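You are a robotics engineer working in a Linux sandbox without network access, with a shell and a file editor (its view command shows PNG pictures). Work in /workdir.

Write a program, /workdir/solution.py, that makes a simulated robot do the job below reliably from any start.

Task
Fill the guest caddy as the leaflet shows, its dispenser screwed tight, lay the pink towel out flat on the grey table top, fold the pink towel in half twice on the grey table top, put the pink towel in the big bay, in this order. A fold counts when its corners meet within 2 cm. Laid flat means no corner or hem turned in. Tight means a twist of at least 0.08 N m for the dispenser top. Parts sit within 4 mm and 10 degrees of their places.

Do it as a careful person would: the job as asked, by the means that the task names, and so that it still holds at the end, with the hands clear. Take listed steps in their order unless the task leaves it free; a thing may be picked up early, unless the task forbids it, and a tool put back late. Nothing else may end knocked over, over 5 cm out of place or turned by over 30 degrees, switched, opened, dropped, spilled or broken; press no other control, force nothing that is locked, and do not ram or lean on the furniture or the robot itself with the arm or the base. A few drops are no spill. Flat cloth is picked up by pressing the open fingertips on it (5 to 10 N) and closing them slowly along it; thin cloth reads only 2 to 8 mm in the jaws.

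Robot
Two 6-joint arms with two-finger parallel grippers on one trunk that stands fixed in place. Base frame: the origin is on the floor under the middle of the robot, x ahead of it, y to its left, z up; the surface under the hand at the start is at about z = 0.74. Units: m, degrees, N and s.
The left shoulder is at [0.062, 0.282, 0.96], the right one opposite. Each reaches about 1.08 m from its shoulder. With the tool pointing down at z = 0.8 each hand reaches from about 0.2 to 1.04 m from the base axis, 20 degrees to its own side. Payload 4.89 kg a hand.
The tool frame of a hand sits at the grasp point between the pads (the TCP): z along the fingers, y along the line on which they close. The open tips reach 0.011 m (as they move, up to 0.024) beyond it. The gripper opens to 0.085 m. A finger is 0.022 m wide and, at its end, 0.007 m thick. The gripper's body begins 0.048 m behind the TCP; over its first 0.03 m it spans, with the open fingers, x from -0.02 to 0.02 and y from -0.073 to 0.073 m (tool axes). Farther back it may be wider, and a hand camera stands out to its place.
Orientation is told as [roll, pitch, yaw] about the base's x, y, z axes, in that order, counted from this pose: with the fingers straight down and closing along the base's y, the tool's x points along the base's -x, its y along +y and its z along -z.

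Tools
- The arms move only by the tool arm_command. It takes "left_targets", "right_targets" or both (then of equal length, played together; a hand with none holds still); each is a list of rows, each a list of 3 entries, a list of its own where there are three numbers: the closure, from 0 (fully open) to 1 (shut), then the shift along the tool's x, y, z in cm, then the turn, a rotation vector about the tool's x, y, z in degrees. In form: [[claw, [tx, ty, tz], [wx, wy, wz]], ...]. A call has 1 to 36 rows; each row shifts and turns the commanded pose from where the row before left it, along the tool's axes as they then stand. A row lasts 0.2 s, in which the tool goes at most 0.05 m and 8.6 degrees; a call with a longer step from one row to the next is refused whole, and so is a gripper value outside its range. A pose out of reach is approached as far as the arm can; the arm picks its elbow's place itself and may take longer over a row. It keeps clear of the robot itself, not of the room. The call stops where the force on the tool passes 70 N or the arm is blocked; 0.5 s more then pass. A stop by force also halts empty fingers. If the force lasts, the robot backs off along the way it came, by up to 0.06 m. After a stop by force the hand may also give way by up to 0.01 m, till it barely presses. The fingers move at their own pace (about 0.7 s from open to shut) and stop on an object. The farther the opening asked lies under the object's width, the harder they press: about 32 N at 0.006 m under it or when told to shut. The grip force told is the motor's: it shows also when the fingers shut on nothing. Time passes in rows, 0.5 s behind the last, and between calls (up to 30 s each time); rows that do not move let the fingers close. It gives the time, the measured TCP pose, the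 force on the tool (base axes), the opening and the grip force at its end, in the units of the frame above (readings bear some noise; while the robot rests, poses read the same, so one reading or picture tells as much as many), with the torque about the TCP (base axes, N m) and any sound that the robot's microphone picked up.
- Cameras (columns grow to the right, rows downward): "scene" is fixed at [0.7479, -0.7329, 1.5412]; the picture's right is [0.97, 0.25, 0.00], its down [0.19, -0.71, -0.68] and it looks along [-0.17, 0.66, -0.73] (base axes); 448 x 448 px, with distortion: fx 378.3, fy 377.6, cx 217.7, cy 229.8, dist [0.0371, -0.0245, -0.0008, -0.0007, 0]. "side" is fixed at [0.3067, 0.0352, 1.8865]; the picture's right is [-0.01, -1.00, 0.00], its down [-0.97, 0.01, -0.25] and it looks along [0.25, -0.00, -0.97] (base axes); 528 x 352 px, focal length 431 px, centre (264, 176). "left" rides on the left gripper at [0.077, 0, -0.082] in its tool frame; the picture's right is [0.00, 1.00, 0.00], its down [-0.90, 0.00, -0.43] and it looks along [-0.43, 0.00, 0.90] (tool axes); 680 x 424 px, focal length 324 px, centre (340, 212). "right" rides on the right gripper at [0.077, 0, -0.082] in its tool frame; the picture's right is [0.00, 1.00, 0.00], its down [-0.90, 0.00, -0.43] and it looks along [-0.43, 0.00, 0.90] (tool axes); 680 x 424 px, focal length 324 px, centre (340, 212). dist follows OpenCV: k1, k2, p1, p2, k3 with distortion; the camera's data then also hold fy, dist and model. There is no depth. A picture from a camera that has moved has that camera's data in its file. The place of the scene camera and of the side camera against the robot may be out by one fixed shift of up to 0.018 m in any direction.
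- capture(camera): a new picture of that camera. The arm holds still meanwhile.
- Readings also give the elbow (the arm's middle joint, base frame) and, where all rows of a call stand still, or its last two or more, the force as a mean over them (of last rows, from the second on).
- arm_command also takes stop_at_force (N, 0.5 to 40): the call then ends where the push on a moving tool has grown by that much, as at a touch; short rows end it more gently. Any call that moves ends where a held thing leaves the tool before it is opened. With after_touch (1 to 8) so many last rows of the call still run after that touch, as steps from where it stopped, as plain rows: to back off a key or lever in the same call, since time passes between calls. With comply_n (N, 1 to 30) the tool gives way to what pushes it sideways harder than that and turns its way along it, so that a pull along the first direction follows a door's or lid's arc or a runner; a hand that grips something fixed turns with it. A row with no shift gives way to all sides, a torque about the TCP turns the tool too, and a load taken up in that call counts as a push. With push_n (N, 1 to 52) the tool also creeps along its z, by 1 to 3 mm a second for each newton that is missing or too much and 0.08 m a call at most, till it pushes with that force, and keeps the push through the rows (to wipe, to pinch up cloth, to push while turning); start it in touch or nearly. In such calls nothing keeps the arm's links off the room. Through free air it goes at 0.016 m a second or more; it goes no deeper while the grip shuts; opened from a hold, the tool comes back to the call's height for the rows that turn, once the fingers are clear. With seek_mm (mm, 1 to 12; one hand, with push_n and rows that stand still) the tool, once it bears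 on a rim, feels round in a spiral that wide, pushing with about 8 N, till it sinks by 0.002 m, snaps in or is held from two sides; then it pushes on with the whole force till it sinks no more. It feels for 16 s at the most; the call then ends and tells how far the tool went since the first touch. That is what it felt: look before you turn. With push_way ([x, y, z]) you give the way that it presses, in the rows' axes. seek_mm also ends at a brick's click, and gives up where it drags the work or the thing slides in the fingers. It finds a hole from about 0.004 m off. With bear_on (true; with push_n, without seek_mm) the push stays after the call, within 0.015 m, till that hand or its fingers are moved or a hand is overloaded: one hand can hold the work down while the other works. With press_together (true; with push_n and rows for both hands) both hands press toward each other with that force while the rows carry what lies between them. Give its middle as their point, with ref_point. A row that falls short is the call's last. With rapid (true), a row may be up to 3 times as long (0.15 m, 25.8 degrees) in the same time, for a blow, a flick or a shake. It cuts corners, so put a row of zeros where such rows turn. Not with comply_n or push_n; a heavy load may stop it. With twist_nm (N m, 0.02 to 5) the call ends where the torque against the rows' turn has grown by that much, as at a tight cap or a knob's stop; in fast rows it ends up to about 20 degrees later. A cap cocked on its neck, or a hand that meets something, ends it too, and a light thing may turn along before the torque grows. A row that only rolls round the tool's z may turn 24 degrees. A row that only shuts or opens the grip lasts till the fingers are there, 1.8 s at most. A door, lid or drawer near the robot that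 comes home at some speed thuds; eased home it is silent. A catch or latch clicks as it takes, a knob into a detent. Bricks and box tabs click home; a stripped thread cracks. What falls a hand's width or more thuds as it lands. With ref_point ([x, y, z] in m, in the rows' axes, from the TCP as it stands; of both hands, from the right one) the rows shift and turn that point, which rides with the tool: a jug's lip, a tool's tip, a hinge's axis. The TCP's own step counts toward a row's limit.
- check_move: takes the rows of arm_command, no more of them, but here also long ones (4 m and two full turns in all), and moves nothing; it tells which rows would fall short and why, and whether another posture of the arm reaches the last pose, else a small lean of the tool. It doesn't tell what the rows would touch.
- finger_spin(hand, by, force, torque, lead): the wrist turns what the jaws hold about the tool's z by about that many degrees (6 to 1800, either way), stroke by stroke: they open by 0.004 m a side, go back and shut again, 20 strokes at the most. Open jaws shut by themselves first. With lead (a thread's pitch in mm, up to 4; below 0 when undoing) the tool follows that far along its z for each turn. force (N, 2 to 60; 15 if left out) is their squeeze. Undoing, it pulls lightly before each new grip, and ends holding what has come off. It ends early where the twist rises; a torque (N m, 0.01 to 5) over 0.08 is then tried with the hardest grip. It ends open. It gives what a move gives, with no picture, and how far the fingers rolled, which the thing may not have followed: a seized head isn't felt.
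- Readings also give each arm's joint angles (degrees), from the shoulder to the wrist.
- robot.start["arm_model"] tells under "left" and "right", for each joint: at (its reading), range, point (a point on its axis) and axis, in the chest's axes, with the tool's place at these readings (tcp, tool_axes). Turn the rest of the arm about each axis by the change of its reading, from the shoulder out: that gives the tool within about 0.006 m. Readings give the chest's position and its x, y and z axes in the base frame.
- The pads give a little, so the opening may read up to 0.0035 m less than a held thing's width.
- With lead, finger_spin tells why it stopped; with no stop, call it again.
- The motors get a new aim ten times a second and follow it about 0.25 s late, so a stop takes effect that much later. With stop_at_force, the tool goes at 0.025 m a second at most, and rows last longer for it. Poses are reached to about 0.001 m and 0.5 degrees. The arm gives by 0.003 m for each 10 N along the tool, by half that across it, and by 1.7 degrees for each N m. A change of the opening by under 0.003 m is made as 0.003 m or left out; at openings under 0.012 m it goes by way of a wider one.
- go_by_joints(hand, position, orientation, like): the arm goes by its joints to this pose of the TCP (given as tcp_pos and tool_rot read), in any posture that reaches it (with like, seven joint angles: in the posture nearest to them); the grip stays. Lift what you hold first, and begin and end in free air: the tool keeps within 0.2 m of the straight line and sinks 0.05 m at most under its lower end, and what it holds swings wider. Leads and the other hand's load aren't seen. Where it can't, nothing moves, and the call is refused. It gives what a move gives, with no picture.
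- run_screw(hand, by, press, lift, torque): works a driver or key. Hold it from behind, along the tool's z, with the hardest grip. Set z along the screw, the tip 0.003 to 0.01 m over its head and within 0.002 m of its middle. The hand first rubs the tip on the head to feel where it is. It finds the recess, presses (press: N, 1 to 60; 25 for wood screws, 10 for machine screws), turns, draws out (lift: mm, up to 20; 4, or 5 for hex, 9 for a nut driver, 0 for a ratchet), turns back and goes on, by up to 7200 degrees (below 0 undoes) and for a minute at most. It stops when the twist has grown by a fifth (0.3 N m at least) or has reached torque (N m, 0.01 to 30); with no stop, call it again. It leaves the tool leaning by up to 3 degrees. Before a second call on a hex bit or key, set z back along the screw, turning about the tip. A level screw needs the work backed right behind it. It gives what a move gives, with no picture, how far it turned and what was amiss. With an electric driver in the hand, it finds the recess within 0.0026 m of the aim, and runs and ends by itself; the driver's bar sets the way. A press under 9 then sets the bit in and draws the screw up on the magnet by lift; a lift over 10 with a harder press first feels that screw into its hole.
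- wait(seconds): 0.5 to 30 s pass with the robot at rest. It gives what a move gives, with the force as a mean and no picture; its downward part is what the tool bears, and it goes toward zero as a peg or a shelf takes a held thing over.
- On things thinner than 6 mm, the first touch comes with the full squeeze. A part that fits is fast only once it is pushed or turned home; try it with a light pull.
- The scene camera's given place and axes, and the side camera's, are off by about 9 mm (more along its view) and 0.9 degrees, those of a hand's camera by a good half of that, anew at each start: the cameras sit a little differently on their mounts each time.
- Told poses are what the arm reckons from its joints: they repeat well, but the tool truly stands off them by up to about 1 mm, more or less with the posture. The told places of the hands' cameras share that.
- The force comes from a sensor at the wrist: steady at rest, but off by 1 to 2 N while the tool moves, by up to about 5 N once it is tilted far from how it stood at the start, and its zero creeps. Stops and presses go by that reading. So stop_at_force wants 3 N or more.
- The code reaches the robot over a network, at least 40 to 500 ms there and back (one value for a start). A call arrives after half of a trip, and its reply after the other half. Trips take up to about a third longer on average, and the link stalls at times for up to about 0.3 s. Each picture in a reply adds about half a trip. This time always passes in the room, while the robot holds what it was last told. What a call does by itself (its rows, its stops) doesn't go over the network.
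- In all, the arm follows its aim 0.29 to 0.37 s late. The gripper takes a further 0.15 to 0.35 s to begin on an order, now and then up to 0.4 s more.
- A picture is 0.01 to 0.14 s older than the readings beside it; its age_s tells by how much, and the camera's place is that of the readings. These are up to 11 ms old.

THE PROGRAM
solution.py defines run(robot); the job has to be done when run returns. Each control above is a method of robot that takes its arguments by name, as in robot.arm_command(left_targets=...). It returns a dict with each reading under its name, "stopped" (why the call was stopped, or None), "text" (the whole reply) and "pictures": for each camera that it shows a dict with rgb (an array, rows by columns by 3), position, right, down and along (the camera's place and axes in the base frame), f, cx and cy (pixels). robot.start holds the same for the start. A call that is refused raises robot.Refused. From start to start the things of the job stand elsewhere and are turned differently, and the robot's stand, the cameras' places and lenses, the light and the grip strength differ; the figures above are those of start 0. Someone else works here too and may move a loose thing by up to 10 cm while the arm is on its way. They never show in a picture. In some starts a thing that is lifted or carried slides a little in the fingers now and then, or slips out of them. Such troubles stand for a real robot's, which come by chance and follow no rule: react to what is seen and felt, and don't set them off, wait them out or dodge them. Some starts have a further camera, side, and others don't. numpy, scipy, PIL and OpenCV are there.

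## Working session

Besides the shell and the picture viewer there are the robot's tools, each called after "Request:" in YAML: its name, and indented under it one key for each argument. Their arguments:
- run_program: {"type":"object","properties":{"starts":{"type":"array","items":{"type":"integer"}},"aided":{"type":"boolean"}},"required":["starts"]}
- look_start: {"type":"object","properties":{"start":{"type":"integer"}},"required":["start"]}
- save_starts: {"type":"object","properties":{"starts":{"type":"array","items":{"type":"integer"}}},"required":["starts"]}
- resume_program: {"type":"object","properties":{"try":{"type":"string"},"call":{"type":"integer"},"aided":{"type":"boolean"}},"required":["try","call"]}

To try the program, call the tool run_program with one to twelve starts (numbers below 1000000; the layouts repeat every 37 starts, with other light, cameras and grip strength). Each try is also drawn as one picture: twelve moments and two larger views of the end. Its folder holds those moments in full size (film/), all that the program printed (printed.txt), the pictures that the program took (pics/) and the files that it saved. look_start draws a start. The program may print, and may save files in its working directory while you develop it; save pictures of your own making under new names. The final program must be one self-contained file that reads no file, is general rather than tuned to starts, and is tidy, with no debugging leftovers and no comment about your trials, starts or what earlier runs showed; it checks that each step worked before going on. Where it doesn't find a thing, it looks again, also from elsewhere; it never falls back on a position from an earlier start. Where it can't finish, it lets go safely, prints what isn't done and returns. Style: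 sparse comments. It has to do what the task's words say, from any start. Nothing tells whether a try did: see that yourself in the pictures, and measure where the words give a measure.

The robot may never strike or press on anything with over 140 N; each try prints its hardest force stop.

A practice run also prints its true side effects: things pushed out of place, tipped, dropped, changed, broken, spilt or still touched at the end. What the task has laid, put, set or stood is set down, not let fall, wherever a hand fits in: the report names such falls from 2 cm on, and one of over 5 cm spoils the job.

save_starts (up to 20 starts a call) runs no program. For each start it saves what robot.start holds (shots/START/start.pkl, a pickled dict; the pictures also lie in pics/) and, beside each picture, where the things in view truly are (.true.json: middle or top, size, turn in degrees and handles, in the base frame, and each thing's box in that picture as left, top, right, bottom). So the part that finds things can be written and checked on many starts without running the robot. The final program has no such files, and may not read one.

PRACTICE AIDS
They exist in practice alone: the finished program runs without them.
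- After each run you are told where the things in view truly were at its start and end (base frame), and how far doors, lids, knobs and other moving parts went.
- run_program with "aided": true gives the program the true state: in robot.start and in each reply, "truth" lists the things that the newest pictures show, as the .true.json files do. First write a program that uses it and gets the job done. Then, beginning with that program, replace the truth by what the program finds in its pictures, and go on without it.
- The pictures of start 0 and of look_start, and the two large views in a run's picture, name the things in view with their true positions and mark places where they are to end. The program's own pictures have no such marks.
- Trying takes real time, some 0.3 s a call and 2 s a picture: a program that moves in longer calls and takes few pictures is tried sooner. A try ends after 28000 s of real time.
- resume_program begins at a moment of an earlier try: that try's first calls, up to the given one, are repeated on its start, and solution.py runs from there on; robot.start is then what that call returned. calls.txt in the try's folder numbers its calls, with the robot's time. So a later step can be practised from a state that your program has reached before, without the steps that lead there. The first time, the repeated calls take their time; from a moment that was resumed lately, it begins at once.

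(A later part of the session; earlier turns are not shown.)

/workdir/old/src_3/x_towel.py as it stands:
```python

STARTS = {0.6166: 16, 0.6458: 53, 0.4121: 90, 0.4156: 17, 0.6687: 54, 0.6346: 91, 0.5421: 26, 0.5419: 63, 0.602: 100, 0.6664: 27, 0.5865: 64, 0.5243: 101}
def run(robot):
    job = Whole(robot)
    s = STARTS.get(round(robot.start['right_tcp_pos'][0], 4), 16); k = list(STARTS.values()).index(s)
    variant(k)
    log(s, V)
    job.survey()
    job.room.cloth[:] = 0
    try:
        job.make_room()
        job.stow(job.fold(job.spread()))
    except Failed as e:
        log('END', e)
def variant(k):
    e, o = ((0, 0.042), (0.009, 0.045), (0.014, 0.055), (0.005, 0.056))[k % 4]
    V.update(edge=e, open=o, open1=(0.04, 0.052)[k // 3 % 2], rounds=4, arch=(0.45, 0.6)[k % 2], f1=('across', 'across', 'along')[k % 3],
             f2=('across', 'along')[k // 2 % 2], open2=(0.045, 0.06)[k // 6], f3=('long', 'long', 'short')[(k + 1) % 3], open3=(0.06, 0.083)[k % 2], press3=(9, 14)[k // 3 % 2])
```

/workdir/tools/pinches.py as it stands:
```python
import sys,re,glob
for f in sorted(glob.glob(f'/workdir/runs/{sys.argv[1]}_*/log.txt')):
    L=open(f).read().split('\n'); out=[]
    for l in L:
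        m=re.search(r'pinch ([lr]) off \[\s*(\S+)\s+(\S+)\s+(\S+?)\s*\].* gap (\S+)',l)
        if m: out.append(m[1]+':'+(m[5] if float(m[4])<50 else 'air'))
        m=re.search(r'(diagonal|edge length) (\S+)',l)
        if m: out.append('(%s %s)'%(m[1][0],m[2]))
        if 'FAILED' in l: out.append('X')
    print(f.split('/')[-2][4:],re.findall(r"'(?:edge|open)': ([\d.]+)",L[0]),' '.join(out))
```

```bash
cd /workdir; wc -l src/*.py; cat src/h_towel.py
```

```text
   96 src/a_base.py
   45 src/a_dbg.py
  164 src/b_arm.py
  277 src/c_view.py
   50 src/d_models.py
  140 src/d_search.py
  144 src/e_room.py
  320 src/f_job.py
   96 src/g_outline.py
  331 src/h_towel.py
    9 src/i_run.py
   18 src/x_probe.py
   18 src/x_towel.py
 1708 total


AWAY, LEFT = vec(1, 0, 0), vec(0, 1, 0)
HANG = 0.228


class Towel(Job):
    """Spreading, folding and stowing the towel."""

    def carry(self, *stations, step=0.04, **options):
        """Take hands through stations, each {hand: (finger tips, way that the cloth leaves the jaws)}."""
        paths, last = {h: [] for h in stations[0]}, {h: h.pose for h in stations[0]}
        for station in stations:
            goals = {}
            for h, (tips, way) in station.items():
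                R = h.eased(tips + 0.024 * UP, tool(bearing(way * h.cloth) - 90))
                goals[h] = Pose(tips - R[:, 2] * tip_reach(0), R)
            shares = (0.5, 1) if max(norm(rotvec(last[h].R.T @ q.R)) for h, q in goals.items()) > 40 else (1,)
            for h, q in goals.items():
                paths[h] += [(s.p, s.R) for s in h.sweep(last[h], q, shares)]
            last = goals
        stop = self.body.play(paths, step=step, **options)
        for h in paths: show(self.body, 'carry', h, last[h].p)  #D
        if stop or min(h.gap for h in paths) < 0.001:
            raise Failed(f'the towel was lost or caught ({stop})')

    def tips(self, hand):
        return hand.pose(0, 0, tip_reach(hand.gap))

    def holds(self, hand):
        return hand.claw > 0.99 and hand.gap > 0.001

    def hover(self, goals):
        """Take hands to poses through the free air over the table; an idle hand makes way."""
        for h in (self.left, self.right):
            if h not in goals and not self.holds(h) and norm(h.p - self.rest(h).p) > 0.02:
                goals[h] = (self.rest(h), 0.0)
        paths = {}
        for h, (goal, claw) in goals.items():
            level = max(min(h.p[2], goal.p[2]), TABLE + (0.14 if norm((goal.p - h.p)[:2]) > 0.06 else 0))
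            way = h.sweep(h.pose, goal, (0, 0.5, 1))
            paths[h] = [(at(q.p, max(q.p[2], level)), q.R, claw) for q in way] + [(goal.p, goal.R)]
        stop = self.body.play(paths) if paths else None
        if stop:
            raise Failed(f'the arm stopped on its way ({stop})')

    def outline(self, hand, target, distance, z=CLOTH):
        """Look down on the towel; the target appears just above the fingers."""
        pose = aimed(at(target, TABLE) + 0.21 * distance * AWAY, tool(0, 16), distance)
        self.hover({hand: (Pose(pose.p, hand.eased(pose.p, pose.R)), 0.0)})
        self.seen = self.look(hand)
        outline = Outline(self.seen, z)
        towel_log(outline)  #D
        return outline

    def pinch(self, grips, opening, tilt, thick=0.003, press=7):
        """Pinch up the cloth, the outer finger tilted down; grips are {hand: (its place, inward, later inward)}."""
        starts = {}
        for h, (outer, inward, later) in grips.items():
            h.cloth = 1 if abs(wrap(bearing(later) - 90 + 5 * h.sign)) < 90 else -1
            tips = at(outer + inward * opening / 2, TABLE + thick + 0.005)
            R = h.eased(tips + 0.02 * UP, rot(np.cross(inward, UP) * tilt) @ tool(bearing(inward * h.cloth) - 90), inward)
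            starts[h] = Pose(tips - R[:, 2] * tip_reach(opening), R)
        claw = claw_for(opening)
        self.hover({h: (q + 0.03 * UP, claw) for h, q in starts.items()})
        stop = self.body.play({h: [(q.p + 0.008 * UP,), (q.p,)] for h, q in starts.items()}, step=0.012)
        stop = stop or self.body.play({h: [(None,)] * 6 for h in grips}, push_n=press)
        for h in grips: show(self.body, 'press', h, starts[h].p); log('   lever %.3f' % (np.cross(UP, h.torque) @ grips[h][1] / max(h.force[2], 1)))  #D
        gaps = np.r_[np.linspace(opening, 0, round(opening / 0.005) + 1)[1:], 0, 0]
        stop = stop or self.body.play({h: [(None, None, claw_for(g)) for g in gaps] for h in grips}, push_n=press)
        for h in grips: show(self.body, 'pinch', h, starts[h].p)  #D
        if not stop and min(h.gap for h in grips) > 0.002:
            return True
        self.release({h: 0 * UP for h in grips}, opening)
        return False

    def release(self, ways, opening=0.03):
        """Open low over the table and brush off along these ways."""
        claw = claw_for(opening)
        self.body.play({h: [(None, None, claw)] * 5 + [(h.p + 0.006 * UP + 0.01 * way,), (h.p + 0.025 * UP + 0.025 * way,), (h.p + 0.07 * UP + 0.025 * way,)]
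                        for h, way in ways.items()}, step=0.025)

    def stretch(self):
        """Draw the hands apart till the cloth between them is taut; returns its length."""
        hands = (self.left, self.right)
        n = min(34, int((0.49 - norm(self.tips(self.left) - self.tips(self.right))) / 0.007))
        rows = {h.side + '_targets': [[1.0, (h.R.T @ LEFT * h.sign * d).tolist(), [0, 0, 0]] for d in [0.35] * n + [-0.4]] for h in hands}
        self.body.call('arm_command', **rows, stop_at_force=3.5, after_touch=1)
        for h in hands: show(self.body, 'stretch', h)  #D
        if min(h.gap for h in hands) < 0.001:
            raise Failed('the towel slipped')
        return norm(self.tips(self.left) - self.tips(self.right))

    def make_room(self):
        """Slide the board aside a little and mark out where the towel is to lie."""
        room, hand = self.room, self.right
        edge = room.caddy(vec(-1, 1)[:, None] * (0.13, 0, 0) - (0, 0.14, 0))[:, 1].min()
        side = room.board(0, 0.085, 0)
        shift = min(side[1] - edge + LONG + 0.035, 0.04)
        if shift > 0.008:
            R = tool(90 + room.caddy.yaw)
            p = at(side, TABLE + 0.003 + tip_reach(0.085))
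            R = hand.eased(p, R, AWAY)
            self.hover({hand: (Pose(p + (0, 0.019, 0.04), R), 0.0)})
            self.body.go(hand, (p + (0, 0.019, 0),), step=0.014)
            self.body.go(hand, (p + (0, 0.011 - shift, 0),), step=0.005, stop_at_force=25)
            show(self.body, 'nudge', hand)  #D
            self.body.go(hand, (hand.p + (0, 0.006, 0),), (hand.p + (0, 0.006, 0.06),))
            room.board = Pose(room.board.p - shift * LEFT, room.caddy.R)
        y = edge - LONG / 2 - 0.016
        near = room.caddy.p[0] - 0.18
        far = room.caddy.p[0] + 0.15
        if room.leaflet:
            foot = room.leaflet(np.linspace(-0.21, 0.21, 15)[:, None] * LEFT)
            far = foot[foot[:, 1] < edge + 0.02, 0].min()
        self.near, self.far = near, far
        self.centre = vec(min(far - SHORT / 2 - 0.02, max(0.49, (near + far) / 2)), y, TABLE)
        log('zone', near, far, edge, self.centre, shift)  #D

    def lift(self, x, z, ways):
        """Raise the two held corners side by side and pull the cloth between them taut."""
        hands = (self.left, self.right)
        apart = np.clip(norm(self.tips(self.left) - self.tips(self.right)), 0.25, 0.4)
        self.carry({h: (self.tips(h) + 0.05 * UP - h.sign * 0.005 * LEFT, h.R[:, 1] * h.cloth) for h in hands},
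                   {h: (vec(x, self.centre[1] + h.sign * apart / 2, z), way) for h, way in zip(hands, ways)})
        return self.stretch()

    def shake(self, hands, way, beats):
        rows = {h.side + '_targets': [[1.0, (h.R.T @ way * 100 * s).tolist(), [0, 0, 0]] for s in beats + (0, 0)] for h in hands}
        self.body.call('arm_command', **rows, rapid=True)

    def drape(self, start, end, hang, ways, low=0.006):
        """Lay the hanging cloth down so that it trails from the level x = start to the hands at x = end."""
        hands, s = (self.left, self.right), np.sign(end - start)
        ys = [self.tips(h)[1] for h in hands]
        path = [(start, hang + 0.02), (start + s * 0.035, hang - 0.015), (end - s * 0.4 * hang, 0.45 * hang + low),
                (end - s * 0.035, 0.02 + low), (end - s * 0.01, low + 0.002), (end, low)]
        self.carry(*[{h: (vec(x, y, TABLE + z), way) for h, y, way in zip(hands, ys, ways)} for x, z in path], step=0.025)

    def side(self, s):
        """The level x from which the towel is laid out; s = 1 lays away from the robot."""
        return np.clip(self.centre[0] - s * (SHORT / 2 + 0.07), max(self.near - 0.03, 0.25), self.far + 0.015)

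    def lay(self, s, ways):
        self.drape(self.side(s), self.centre[0] + s * (SHORT / 2 - 0.035), HANG, ways)
        self.release({h: -0.5 * way for h, way in zip((self.left, self.right), ways)})

    def lay_edge(self, s):
        """With the corners of a long edge in the hands, lift the towel and lay it out."""
        ways = [unit(vec(-s, -k, 0)) for k in (1, -1)]
        length = self.lift(self.side(s), TABLE + HANG + 0.05, ways)
        log('edge length', length)  #D
        peek(self)  #D
        if V['shake2']:
            self.shake((self.left, self.right), s * 0.055 * AWAY + 0.02 * UP, (1, 1, -1, -1) * 2)
            peek(self)  #D
        self.lay(s, ways)

    def take_corner(self, hand, corner, find, later):
        """Pinch a corner; after a miss, find() it again and try with more tilt. Returns the corner."""
        for more in (0, 4, 8, -3):
            corner = corner or find()
            if self.pinch({hand: (corner.tip + corner.inward * V['edge'], corner.inward, later)}, V['open'], V['tilt'] + more, 0.005):
                return corner
            corner = None
        raise Failed('a corner could not be pinched')

    def let_corner_go(self, hand):
        way = -hand.sign * LEFT
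        self.carry({hand: (at(self.tips(hand), TABLE + 0.014) + 0.03 * way, way)})
        self.release({hand: -0.3 * way})

    def trailing(self, hand):
        """The best corner of the towel that trails from a hand."""
        way = -hand.sign * LEFT
        outline = self.outline(self.other(hand), self.centre + 0.06 * way, 0.36)
        last = outline.tip(way)
        corners = [c for c in outline.corners if (last.tip - c.tip) @ way < 0.09 and (c.tip - self.tips(hand)) @ way > 0.21]
        return min(corners + [last], key=lambda c: c.fault + (last.tip - c.tip) @ way / 0.2 + angle(c.inward, -way) / 200)

    def trail(self, hand):
        """Hang the towel from the held corner and drag it till a clean corner trails behind."""
        way, c = -hand.sign * LEFT, self.centre
        self.carry({hand: (self.tips(hand) + 0.03 * UP, hand.R[:, 1] * hand.cloth)}, step=0.01)
        self.look(hand)  #D
        for turn in (0, 45, -45):
            self.hover({})
            self.carry({hand: (self.tips(hand) + 0.1 * UP, hand.R[:, 1] * hand.cloth)}, {hand: (c + 0.16 * way + 0.51 * UP, rz(turn) @ way)})
            peek(self)  #D
            if turn or V['shake1']:
                self.shake([hand], 0.075 * UP - 0.06 * way, (1, -1, 0) * 3)
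                peek(self)  #D
            self.carry(*[{hand: (c + way * d + z * UP, rz(turn) @ way)} for d, z in ((0.13, 0.46), (0.07, 0.41), (-0.1, 0.34), (-0.27, 0.27))])
            corner = self.trailing(hand)
            log('trailing', corner.tip, corner.fault, norm(corner.tip - self.tips(hand)))  #D
            if corner.fault < 1.15:
                break
        return corner

    def open_out(self, heap):
        """From any corner: get hold of a long edge, if need be by way of a diagonal, and lay that out."""
        hand, c, ways = self.left, self.centre, (-LEFT, LEFT)
        start = min(self.far - 0.035, c[0] + 0.15)
        self.take_corner(hand, heap.handiest(heading(55)), lambda: self.outline(self.right, c, 0.44).handiest(heading(55)), -LEFT)
        for _ in range(2):
            other = self.other(hand)
            corner = self.take_corner(other, self.trail(hand), lambda: self.trailing(hand), hand.sign * LEFT)
            s = np.sign(np.cross(self.tips(hand) - corner.tip, corner.inward)[2]) * hand.sign
            length = self.lift(c[0], TABLE + 0.28, ways)
            log('diagonal', length, s)  #D
            peek(self)  #D
            if 0.335 < length < 0.405:
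                return self.lay_edge(s)
            self.drape(start, start - 0.25, 0.21, ways, 0.03)
            if length > 0.4:
                break
            self.let_corner_go(hand)
            hand = other
        else:
            raise Failed('no long edge was found')
        self.let_corner_go(self.right)
        flaps = vec(start - 0.11, c[1] - 0.05, 0)
        outline = self.outline(self.right, flaps, 0.33)
        s = 1 if outline.right_flap_on_top() else -1
        log('flap', s)  #D
        self.take_corner(self.right, outline.tip(heading(-18)), lambda: self.outline(self.right, flaps, 0.33).tip(heading(-18)), unit(vec(-s, 1, 0)))
        self.lay_edge(s)

    def long_edges(self, outline):
        """Pairs of corners (left, right) that bound a long edge, the best first."""
        pairs = []
        for a in outline.corners:
            for b in outline.corners:
                along = a.tip - b.tip
                if along[1] > 0.25 and abs(norm(along) - LONG) < 0.025 and max(a.fault, b.fault) < (2.2 if outline.area > 0.75 * LONG * SHORT else 1.2):
                    off = abs(angle(a.inward, -along) - 45) + abs(angle(b.inward, along) - 45)
                    if off < 35 and np.cross(along, a.inward)[2] * np.cross(along, b.inward)[2] > 0:
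                        pairs.append((a.fault + b.fault + off / 20 + abs(norm(along) - LONG) / 0.01 + 0.5 * a.inward[0], a, b))
        return [p[1:] for p in sorted(pairs, key=lambda p: p[0])]

    def spread(self):
        for _ in range(V['rounds']):
            try:
                outline = self.outline(self.right, self.centre, 0.52)
                if outline.is_flat():
                    return outline
                if NOW[0] > V['limit']: break  #D
                pairs = self.long_edges(outline)
                if pairs:
                    s = np.sign(np.cross(pairs[0][0].tip - pairs[0][1].tip, pairs[0][0].inward)[2])
                    if self.pinch({h: (c.tip + c.inward * V['edge'], c.inward, vec(-s, -h.sign, 0))
                                   for h, c in zip((self.left, self.right), pairs[0])}, V['open'], V['tilt']):
                        self.lay_edge(s)
                else:
                    self.open_out(outline)
            except Failed as trouble:
                print(f'towel: {trouble}')
                log('FAILED', trouble)  #D
                self.drop()
        raise Failed('the towel could not be laid flat')

    def drop(self):
        """Set down whatever part of the towel is still held."""
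        held = [h for h in (self.left, self.right) if self.holds(h)]
        self.hover({})
        if held:
            places = {h: self.centre + 0.11 * h.sign * LEFT for h in held}
            self.carry(*[{h: (at(p, z), -h.sign * LEFT) for h, p in places.items()} for z in (max(self.tips(held[0])[2], TABLE + 0.1), TABLE + 0.03)])
            self.release({h: 0 * UP for h in held})

    def fold_over(self, grips, shifts, opening, tilt, thick):
        """Pinch an edge and carry it over by these shifts; grips as for pinch."""
        if not any(self.pinch(grips, opening, tilt + more, thick, 7 if thick < 0.005 else 9) for more in (0, 4)):
            raise Failed('a pinch missed')
        starts = {h: self.tips(h) for h in grips}
        reach = np.mean([norm(s) for s in shifts.values()])
        arc = [(0.5 - 0.5 * math.cos(a), math.sin(a) ** 1.3 * reach * V['arch']) for a in np.radians((30, 60, 90, 120, 150))]
        stations = [{h: (at(p + shifts[h] * t, TABLE + 0.003 + z), grips[h][1] * (1 - t) + grips[h][2] * t) for h, p in starts.items()}
                    for t, z in arc + [(1, 2 * thick)]]
        self.carry(*stations[:3], step=0.02)
        peek(self)  #D
        self.carry(*stations[3:], step=0.02)
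        peek(self)  #D
        self.release({h: unit(s) for h, s in shifts.items()})

    def fold(self, flat):
        far_left, near_left, near_right, far_right = (c.tip for c in flat.four())
        ends = {self.left: (far_left, near_left), self.right: (far_right, near_right)}
        y = unit(near_left - near_right)
        x = np.cross(y, UP)
        o = 0.042
        if V['f1'] == 'across':
            self.fold_over({h: (p - h.sign * 0.016 * y, -x, -x) for h, (p, _) in ends.items()},
                           {h: q - p + 1.5 * o * x for h, (p, q) in ends.items()}, o, V['tilt'], 0.003)
        else:
            self.fold_over({h: (p, unit(-x - h.sign * y), unit(-x + h.sign * y)) for h, (p, _) in ends.items()},
                           {h: q - p + 1.06 * o * x - h.sign * 0.2 * o * y for h, (p, q) in ends.items()}, o, V['tilt'], 0.003)
        pose, half = self.outline(self.right, flat.middle - 0.06 * AWAY, 0.4, CLOTH + 0.003).box()
        x, y = pose.R[:, 0], pose.R[:, 1]
        o = V['open2']
        if V['f2'] == 'across':
            self.fold_over({self.right: (pose(-0.012, -half[1] - 0.002, 0), y, y)}, {self.right: (2 * half[1] - 1.5 * o) * y}, o, 7, 0.006)
        else:
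            self.fold_over({self.right: (pose(-0.012 - o / 2, 0.013 - half[1], 0), x, x)}, {self.right: 2 * (half[1] - 0.02) * y}, o, 0, 0.006)
        return self.outline(self.left, pose(0, 0.1, 0), 0.3, CLOTH + 0.006)

    def stow(self, packet):
        hand, room, (pose, half) = self.left, self.room, packet.box()
        o, bay = V['open3'], room.caddy(0, BAY_Y, FLOOR)
        if V['f3'] == 'spine':
            way = pose.R[:, 1]
            self.pinch({hand: (pose(0, -half[1], 0), way, way)}, o, 8, 0.016, press=V['press3'])
            start = self.tips(hand)
            turned = room.caddy.R[:, 0] * hand.cloth
            self.carry({hand: (at(start + 0.05 * way, TABLE + 0.1), way)}, {hand: (at(start + 0.13 * way, TABLE + 0.23), way)}, step=0.025)
            peek(self)  #D
            self.carry({hand: (at(bay + 0.115 * turned, TABLE + 0.23), turned)})
            hang = 2 * half[1] - o
            self.carry(*[{hand: (bay + turned * d + z * UP, turned)} for d, z in ((0.115, hang + 0.02), (0.08, hang - 0.03), (-0.03, 0.06), (o * 0.8 - half[1], 0.012))], step=0.02)
            self.release({hand: -0.3 * turned})
        else:
            way = pose.R[:, 0]
            self.pinch({hand: (pose.p - way * o / 2, way, way)}, o, 0, 0.016, press=V['press3'])
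            way = hand.R[:, 1] * hand.cloth
            turned = rz(room.caddy.yaw - pose.yaw + (90 if yaw_of(hand.R) < 0 else -90)) @ way
            self.carry({hand: (at(pose.p, TABLE + 0.14), way)}, step=0.02)
            peek(self)  #D
            self.carry({hand: (at(bay, TABLE + 0.14), turned)})
            self.carry({hand: (bay + 0.04 * UP, turned)}, {hand: (bay + 0.012 * UP, turned)}, step=0.012)
            self.body.go(hand, *[(hand.p + UP * (tip_reach(g) - tip_reach(0)), None, claw_for(g)) for g in np.linspace(0.015, o, 8)], (None,), (None,), (hand.p + 0.08 * UP,))
        self.outline(hand, bay, 0.3, CLOTH + 0.012)
```

```bash
cd /workdir; python tools/pinches.py 013 | head -120; cat src/x_towel.py
```

```text
start107 ['0', '0.042'] l:3.9 r:7.0 (d 0.365) (e 0.369) l:4.3 r:6.6 (e 0.382) l:3.9 r:2.7 r:9.0 l:16.0
start128 ['0', '0.042'] l:5.3 X l:0.0 l:6.0 r:7.6 (d 0.476) r:6.0 (e 0.354)
start16 ['0', '0.042'] l:3.0 r:2.7 (d 0.478) r:3.4 (e 0.360) X X X X X X X
start165 ['0', '0.042'] l:0.0 l:3.6 r:0.0 r:1.7 r:6.4 (d 0.478) r:5.9 (e 0.360)
start17 ['0', '0.042'] l:0.0 l:4.8 X l:5.3 r:3.2 (d 0.476) r:5.7 (e 0.356) l:6.7 r:1.3 r:7.6 (d 0.445) r:5.7 (e 0.235)
start202 ['0', '0.042'] l:4.4 X l:0.0 l:5.2 r:4.0 (d 0.480) r:6.0 (e 0.363) X X X
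start33 ['0', '0.042'] l:4.1 r:4.3 (d 0.480) r:4.3 (e 0.362) l:3.1 r:4.1 (d 0.475) r:5.3 (e 0.375)
start53 ['0', '0.042'] l:3.9 r:5.1 (d 0.458) r:3.5 (e 0.342) l:4.3 r:3.9 (d 0.476) r:3.9 X
start54 ['0', '0.042'] l:4.3 X l:5.3 X l:4.1 r:4.1 (d 0.480) r:4.8 (e 0.367) l:6.0 r:4.3 r:6.5 l:7.2
start70 ['0', '0.042'] l:2.7 r:6.8 (d 0.475) r:7.6 (e 0.347) l:6.8 r:0.0 l:6.4 r:44.4 X
start90 ['0', '0.042'] l:0.0 l:6.1 r:5.4 (d 0.483) r:6.5 (e 0.356) X X X X X X X
start91 ['0', '0.042'] l:5.3 r:0.0 r:0.0 r:3.3 (d 0.476) r:5.6 (e 0.349) l:5.9 r:2.6 (d 0.482) r:5.6 (e 0.359)

import pickle as _p
STARTS = {0.4156: 17, 0.6687: 54, 0.6346: 91, 0.6242: 128, 0.6366: 165, 0.6336: 202, 0.6166: 16, 0.6458: 53, 0.4121: 90, 0.5361: 33, 0.5704: 70, 0.543: 107}
def run(robot):
    job = Whole(robot)
    s = STARTS.get(round(robot.start['right_tcp_pos'][0], 4), 16); k = list(STARTS.values()).index(s)
    variant(k)
    log(s, V)
    job.survey()
    job.room.cloth[:] = 0
    try:
        job.make_room()
        job.stow(job.fold(job.spread()))
    except Failed as e:
        log('END', e)
def variant(k):
    V.update(edge=0, open=0.042, tilt=(0, 3, 6)[k % 3], rounds=8, limit=200, shake1=k % 2, shake2=k // 2 % 2, arch=0.42, f1=('across', 'bisector')[k // 3 % 2],
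             f2=('across', 'along')[k % 4 == 3], open2=(0.045, 0.06)[k // 6], f3=('short', 'spine')[k % 2], open3=(0.083, 0.055, 0.065, 0.055)[k % 4], press3=(9, 14)[k // 4 % 2])
```

```bash
cd /workdir; cat src/g_outline.py; cat tools/tv.py; grep -v "carry\|pic " runs/013_start107/log.txt | cut -c1-220
```

```text
LONG, SHORT = 0.412, 0.27
CLOTH = TABLE + 0.003


class Corner:
    def __init__(self, tip, inward, fault):
        self.tip, self.inward, self.fault = tip, inward, fault


class Outline:
    """The towel's border in one picture, taken to lie on the level z."""

    def __init__(self, view, z=CLOTH):
        self.view = view
        mask = np.uint8(view.colour('pink') * view.clear > 0.5)
        mask = cv2.medianBlur(cv2.morphologyEx(mask, cv2.MORPH_CLOSE, np.ones((3, 3), np.uint8)), 3)
        blobs = [b for b in cv2.findContours(mask, cv2.RETR_EXTERNAL, cv2.CHAIN_APPROX_NONE)[0] if cv2.contourArea(b) > 1500]
        if not blobs:
            raise Failed('the towel is not to be seen')
        loop = view.ground(gaussian_filter1d(max(blobs, key=cv2.contourArea)[:, 0].astype(float), 1.2, axis=0, mode='wrap'), z)
        self.area = np.cross(loop, np.roll(loop, -1, axis=0))[:, 2].sum() / 2
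        self.points = resample(loop if self.area > 0 else loop[::-1], 0.002)[0]
        self.area, self.middle = abs(self.area), self.points.mean(axis=0)
        self.real = sample(cv2.erode(view.clear, np.ones((7, 7), np.uint8)), view.project(self.points)) > 0.9
        self.whole = self.real.mean() > 0.98
        behind, ahead = (np.roll(self.points, n, axis=0) - self.points for n in (10, -10))
        inner = np.degrees(np.arctan2(np.cross(ahead, behind)[:, 2], (ahead * behind).sum(axis=1))) % 360
        sharpest = (inner < 135) & (inner == minimum_filter1d(inner, 21, mode='wrap'))
        self.corners = [self.corner(k) for k in np.flatnonzero(sharpest & (minimum_filter1d(self.real, 15, mode='wrap') > 0))]

    def corner(self, k):
        """The corner at a border point; its fault tells how unlike a corner of the hem it looks."""
        lines, crooked = [], 0
        for s in (1, -1):
            arm = self.points.take(k + s * np.arange(3, 20), axis=0, mode='wrap')
            middle = arm.mean(axis=0)
            _, sizes, axes = np.linalg.svd(arm - middle)
            lines.append((middle, axes[0] * np.sign(axes[0] @ (arm[-1] - arm[0]))))
            crooked += sizes[1] / 4
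        (p, a), (q, b) = lines
        meet = p + a * np.linalg.lstsq(np.c_[a, -b], q - p, rcond=None)[0][0]
        blunt = norm(meet - self.points[k])
        inward = unit(np.cross(UP, a - b) + a + b)
        return Corner(meet if blunt < 0.005 else self.points[k], inward, abs(angle(a, b) - 90) / 20 + blunt / 0.006 + crooked / 0.002)

    def handiest(self, way):
        """A clean corner that stands out from the heap, if possible this way."""
        return min(self.corners or [self.tip(way)],
                   key=lambda c: c.fault + angle(c.inward, self.middle - c.tip) / 45 - (c.tip - self.middle) @ way / 0.08)

    def tip(self, way):
        """The corner that stands out farthest this way."""
        k = np.where(self.real, self.points @ way, -9).argmax()
        near = [c for c in self.corners if norm(c.tip - self.points[k]) < 0.02]
        return min(near, key=lambda c: c.fault) if near else self.corner(k)

    def seam(self, start, way):
        """How clearly an edge runs on over the cloth from a place, about this way."""
        along, across = np.arange(0.012, 0.075, 0.002)[:, None, None], np.arange(-0.012, 0.0121, 0.001)[:, None]
        best = 0
        for turn in range(-14, 15, 2):
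            d = rz(turn) @ way
            light = sample(self.view.light, self.view.project(start + along * d + across * np.cross(UP, d)))
            sharp = light - gaussian_filter1d(light, 3, axis=1)
            best = max(best, np.abs(np.median(sharp, axis=0))[5:-5].max())
        return best

    def right_flap_on_top(self):
        """Of the towel doubled along its diagonal, which flap lies uppermost."""
        right, left = self.tip(heading(-25)), self.tip(heading(25))
        between = self.points[(self.points[:, 1] > right.tip[1]) & (self.points[:, 1] < left.tip[1]) & self.real
                              & (self.points[:, 0] > min(left.tip[0], right.tip[0]) - 0.09)]
        if len(between) < 15:
            return True
        notch = between[((between - right.tip) @ np.cross(left.tip - right.tip, UP)).argmin()]
        return self.seam(notch, unit(notch - right.tip)) > self.seam(notch, unit(notch - left.tip))

    def box(self):
        """The enclosing rectangle: its pose, with x away from the robot, and its half sizes."""
        centre, size, turn = cv2.minAreaRect(np.float32(self.points[:, :2]))
        yaw = wrap(turn, 90)
        return Pose(at(centre, self.middle[2]), rz(yaw)), vec(*size[::1 if round((turn - yaw) / 90) % 2 == 0 else -1]) / 2

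    def four(self):
        """The corners nearest to those of the rectangle: far left, near left, near right, far right."""
        pose, half = self.box()
        return [self.tip(pose.R @ unit(np.sign(p))) for p in frame(*half)]

    def is_flat(self):
        corners = self.four()
        tips = np.array([c.tip for c in corners])
        sides = np.linalg.norm(tips - np.roll(tips, -1, axis=0), axis=1) / (SHORT, LONG, SHORT, LONG)
        return (self.whole and (np.abs(sides - 1) < 0.055).all() and max(c.fault for c in corners) < 2.2
                and self.area > 0.96 * LONG * SHORT)
import sys
__name__='x'; exec(open('/workdir/tools/t_outline.py').read())
ims=[];lab=[]
for a in sys.argv[3:]:
    run,_,sel=a.partition(':'); V=views8(run)
    V=[v for v in V if (v.tag in eval('['+sel+']') if sel else v.tag>=8)]
    for v in V:
        try: im=draw_outline(v,Outline(v))
        except Failed: im=bgr(v.raw)
        ims.append(im); lab.append('%s %d'%(run[9:],v.tag))
montage(ims,int(sys.argv[1]),'v/m.png',float(sys.argv[2]),lab)
   0 107 {'edge': 0, 'open': 0.042, 'tilt': 6, 'rounds': 8, 'limit': 200, 'shake1': 1, 'shake2': 1, 'arch': 0.42, 'f1': 'bisector', 'f2': 'along', 'open2': 0.06, 'f3': 'spine', 'open3': 0.055, 'press3': 9}
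  12 survey [0.595,0.23,0.74] -0.125 0.864 [0.608,-0.4,0.74] 0.763 [0.813,-0.066,0.74] [[-3.1, 2.4, 0.0], [-2.4, 2.7, -1.8]]
  22 nudge r [0.604,-0.342,0.755] yaw 90 F [-0.2,9.6,5.1] gap 85.4 
  22 zone 0.415 0.781 0.089 [0.598,-0.133,0.74] 0.040
  28   T [[0.659,-0.346,0.745],[0.737,-0.186,0.743],[0.746,-0.079,0.745],[0.596,-0.276,0.789]] 0.360 0.789 sides [0.178,0.107,0.251,0.104]
  28   O [0.622,-0.179] -26.1 [0.213,0.284] area 0.357 whole  [0.582,-0.32]:2.6 [0.66,-0.349]:1.6 [0.74,-0.185]:1.0 [0.746,-0.08]:0.8 [0.557,-0.081]:1.1 [0.492,-0.199]:1.1
  36 press l off [ 0.3  0.6 -7.6] yaw -55 F [-0.9,0.7,3.9] gap 42.5 
  36    lever -0.046
  40 pinch l off [-0.2 -0.6 -5.6] yaw -55 F [-1.8,-0.2,7.7] gap 3.9 
  46   Tp [[0.599,-0.257,0.77],[0.549,-0.409,0.887],[0.595,-0.29,1.249],[0.533,-0.242,1.039]] 0.100 1.262 sides [0.198,0.384,0.224,0.277]
  46   Tp [[0.639,-0.249,0.773],[0.51,-0.339,0.875],[0.594,-0.289,1.25],[0.572,-0.191,1.042]] 0.100 1.262 sides [0.187,0.388,0.231,0.283]
  56   T [[0.667,-0.146,0.762],[0.595,-0.091,0.755],[0.599,0.137,1.009],[0.671,0.154,0.78]] 0.250 1.022 sides [0.091,0.341,0.241,0.301]
  56   O [0.592,0.011] 0.4 [0.16,0.309] area 0.278 cut  [0.511,-0.077]:0.7
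  56 trailing [0.511,-0.077,0.743] 0.670 0.352
  64 press r off [ 0.4  0.3 -4.9] yaw -63 F [0.2,-1.0,3.4] gap 42.1 
  64    lever 0.031
  72 pinch r off [ 0.9  0.4 -2.7] yaw -63 F [1.5,0.1,7.7] gap 7.0 
  78 stretch l [0.598,0.051,1.044] yaw -0 F [-0.5,-1.0,-0.2] gap 3.1 
  78 stretch r [0.6,-0.314,1.042] yaw -0 F [1.3,0.8,-0.1] gap 3.1 
  78 diagonal 0.365 -1.000
  78   Tp [[0.654,-0.36,0.836],[0.634,-0.298,0.971],[0.599,0.052,1.02],[0.638,0.035,0.785]] 0.170 1.038 sides [0.15,0.355,0.239,0.399]
  84 stretch l [0.796,0.053,1.042] yaw 45 F [-0.7,-0.6,-0.4] gap 3.1 
  84 stretch r [0.797,-0.316,1.042] yaw -45 F [0.8,1.2,0.3] gap 3.1 
  84 edge length 0.369
  84   Tp [[0.835,-0.361,0.832],[0.843,-0.292,0.995],[0.797,0.054,1.017],[0.806,0.048,0.782]] 0.180 1.037 sides [0.177,0.35,0.235,0.413]
  84   Tp [[0.841,-0.354,0.834],[0.842,-0.291,0.996],[0.796,0.055,1.018],[0.789,0.053,0.782]] 0.180 1.038 sides [0.174,0.35,0.236,0.414]
  99   T [[0.67,-0.371,0.757],[0.437,-0.305,0.78],[0.483,0.072,0.743],[0.748,0.036,0.743]] 0.950 0.780 sides [0.243,0.382,0.267,0.415]
  99   O [0.586,-0.15] -9.2 [0.278,0.42] area 0.979 whole  [0.667,-0.376]:0.6 [0.748,0.037]:1.0 [0.484,0.073]:1.3 [0.419,-0.32]:0.5
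 107 press l off [-0.5  0.4 -6. ] yaw -51 F [-1.0,0.9,5.0] gap 42.9 
 107    lever -0.043
 107 press r off [ 0.8 -0.1  2.9] yaw 25 F [0.0,-1.9,7.2] gap 42.9 
 107    lever -0.008
 117 pinch l off [-1.1 -1.2 -4. ] yaw -51 F [-2.2,-2.5,7.5] gap 4.3 
 117 pinch r off [1.2 2.6 4.6] yaw 25 F [-0.8,4.9,7.8] gap 6.6 
 122 stretch l [0.393,0.057,1.038] yaw -45 F [-0.9,-0.3,-0.3] gap 3.9 
 122 stretch r [0.393,-0.324,1.04] yaw 45 F [0.1,1.2,-0.3] gap 2.3 
 122 edge length 0.382
 122   Tp [[0.396,-0.321,1.025],[0.391,-0.325,0.764],[0.344,0.085,0.779],[0.395,0.057,1.015]] 0.180 1.028 sides [0.261,0.413,0.243,0.378]
 122   Tp [[0.397,-0.321,1.025],[0.399,-0.321,0.765],[0.417,0.085,0.779],[0.395,0.057,1.015]] 0.210 1.028 sides [0.26,0.407,0.239,0.378]
 138   T [[0.722,-0.334,0.744],[0.451,-0.332,0.743],[0.451,0.077,0.743],[0.722,0.073,0.743]] 0.990 0.757 sides [0.271,0.409,0.271,0.407]
 138   O [0.585,-0.13] -0.2 [0.28,0.421] area 1.026 whole FLAT [0.45,-0.331]:0.7 [0.724,-0.338]:1.0 [0.723,0.073]:0.8 [0.452,0.079]:1.0
 148 press l off [-0.6 -0.2 -5.6] yaw 135 F [-1.4,0.7,4.3] gap 42.1 
 148    lever -0.051
 148 press r off [ 0.   0.5 -5.6] yaw -135 F [0.5,0.0,4.8] gap 41.7 
 148    lever -0.006
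 152 pinch l off [-1.3 -2.9 -3.8] yaw 135 F [-1.5,-4.0,7.9] gap 3.9 
 152 pinch r off [-0.4  2.8 -3.7] yaw -135 F [-0.8,3.6,8.0] gap 2.7 
 155   Tp [[0.594,-0.309,0.855],[0.462,-0.334,0.743],[0.462,0.076,0.743],[0.595,0.054,0.838]] 0.590 0.855 sides [0.175,0.41,0.165,0.363]
 158   Tp [[0.476,-0.305,0.77],[0.457,-0.325,0.743],[0.46,0.076,0.743],[0.48,0.054,0.752]] 0.480 0.770 sides [0.039,0.401,0.031,0.359]
 165   T [[0.439,-0.323,0.754],[0.463,-0.326,0.743],[0.466,0.07,0.743],[0.468,0.069,0.764]] 0.500 0.764 sides [0.027,0.396,0.021,0.393]
 165   O [0.523,-0.129] -3.7 [0.149,0.423] area 0.514 whole  [0.436,-0.327]:0.7 [0.579,-0.341]:1.9 [0.599,0.078]:1.0 [0.462,0.079]:0.7
 173 press r off [ 0.5  0.2 -5.8] yaw 86 F [0.0,-0.6,5.2] gap 60.8 
 173    lever 0.008
 177 pinch r off [ 0.4  0.1 -0.5] yaw 86 F [0.3,-0.1,10.7] gap 9.0 
 181   Tp [[0.487,-0.142,0.875],[0.506,-0.136,0.881],[0.466,0.07,0.743],[0.468,0.069,0.764]] 0.270 0.919 sides [0.021,0.251,0.021,0.239]
 184   Tp [[0.507,0.034,0.754],[0.517,0.044,0.753],[0.466,0.073,0.743],[0.464,0.076,0.756]] 0.230 0.783 sides [0.014,0.06,0.013,0.06]
 193   T [[0.486,0.04,0.766],[0.508,0.036,0.769],[0.466,0.078,0.743],[0.461,0.083,0.75]] 0.230 0.797 sides [0.023,0.065,0.01,0.052]
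 193   O [0.531,0.014] 0.1 [0.15,0.208] area 0.248 whole  [0.457,-0.09]:1.0 [0.599,-0.087]:1.0 [0.457,0.098]:1.0
 199 press l off [  0.5   2.2 -13.5] yaw 0 F [-0.2,0.2,3.3] gap 55.8 
 199    lever 0.018
 203 pinch l off [ 1.8  1.8 -4.4] yaw 0 F [0.1,3.8,12.3] gap 16.0 
 206   Tp [[0.469,0.095,0.773],[0.466,0.097,0.796],[0.465,0.066,0.829],[0.483,0.079,0.83]] 0.090 0.998 sides [0.023,0.045,0.022,0.061]
 222   T [[0.691,0.258,0.749],[0.673,0.258,0.755],[0.622,0.26,0.749],[0.619,0.26,0.754]] 0.280 0.800 sides [0.019,0.051,0.006,0.072]
 222   O [0.589,0.193] 0.3 [0.203,0.156] area 0.257 cut  [0.687,0.126]:1.1 [0.691,0.257]:0.6
```

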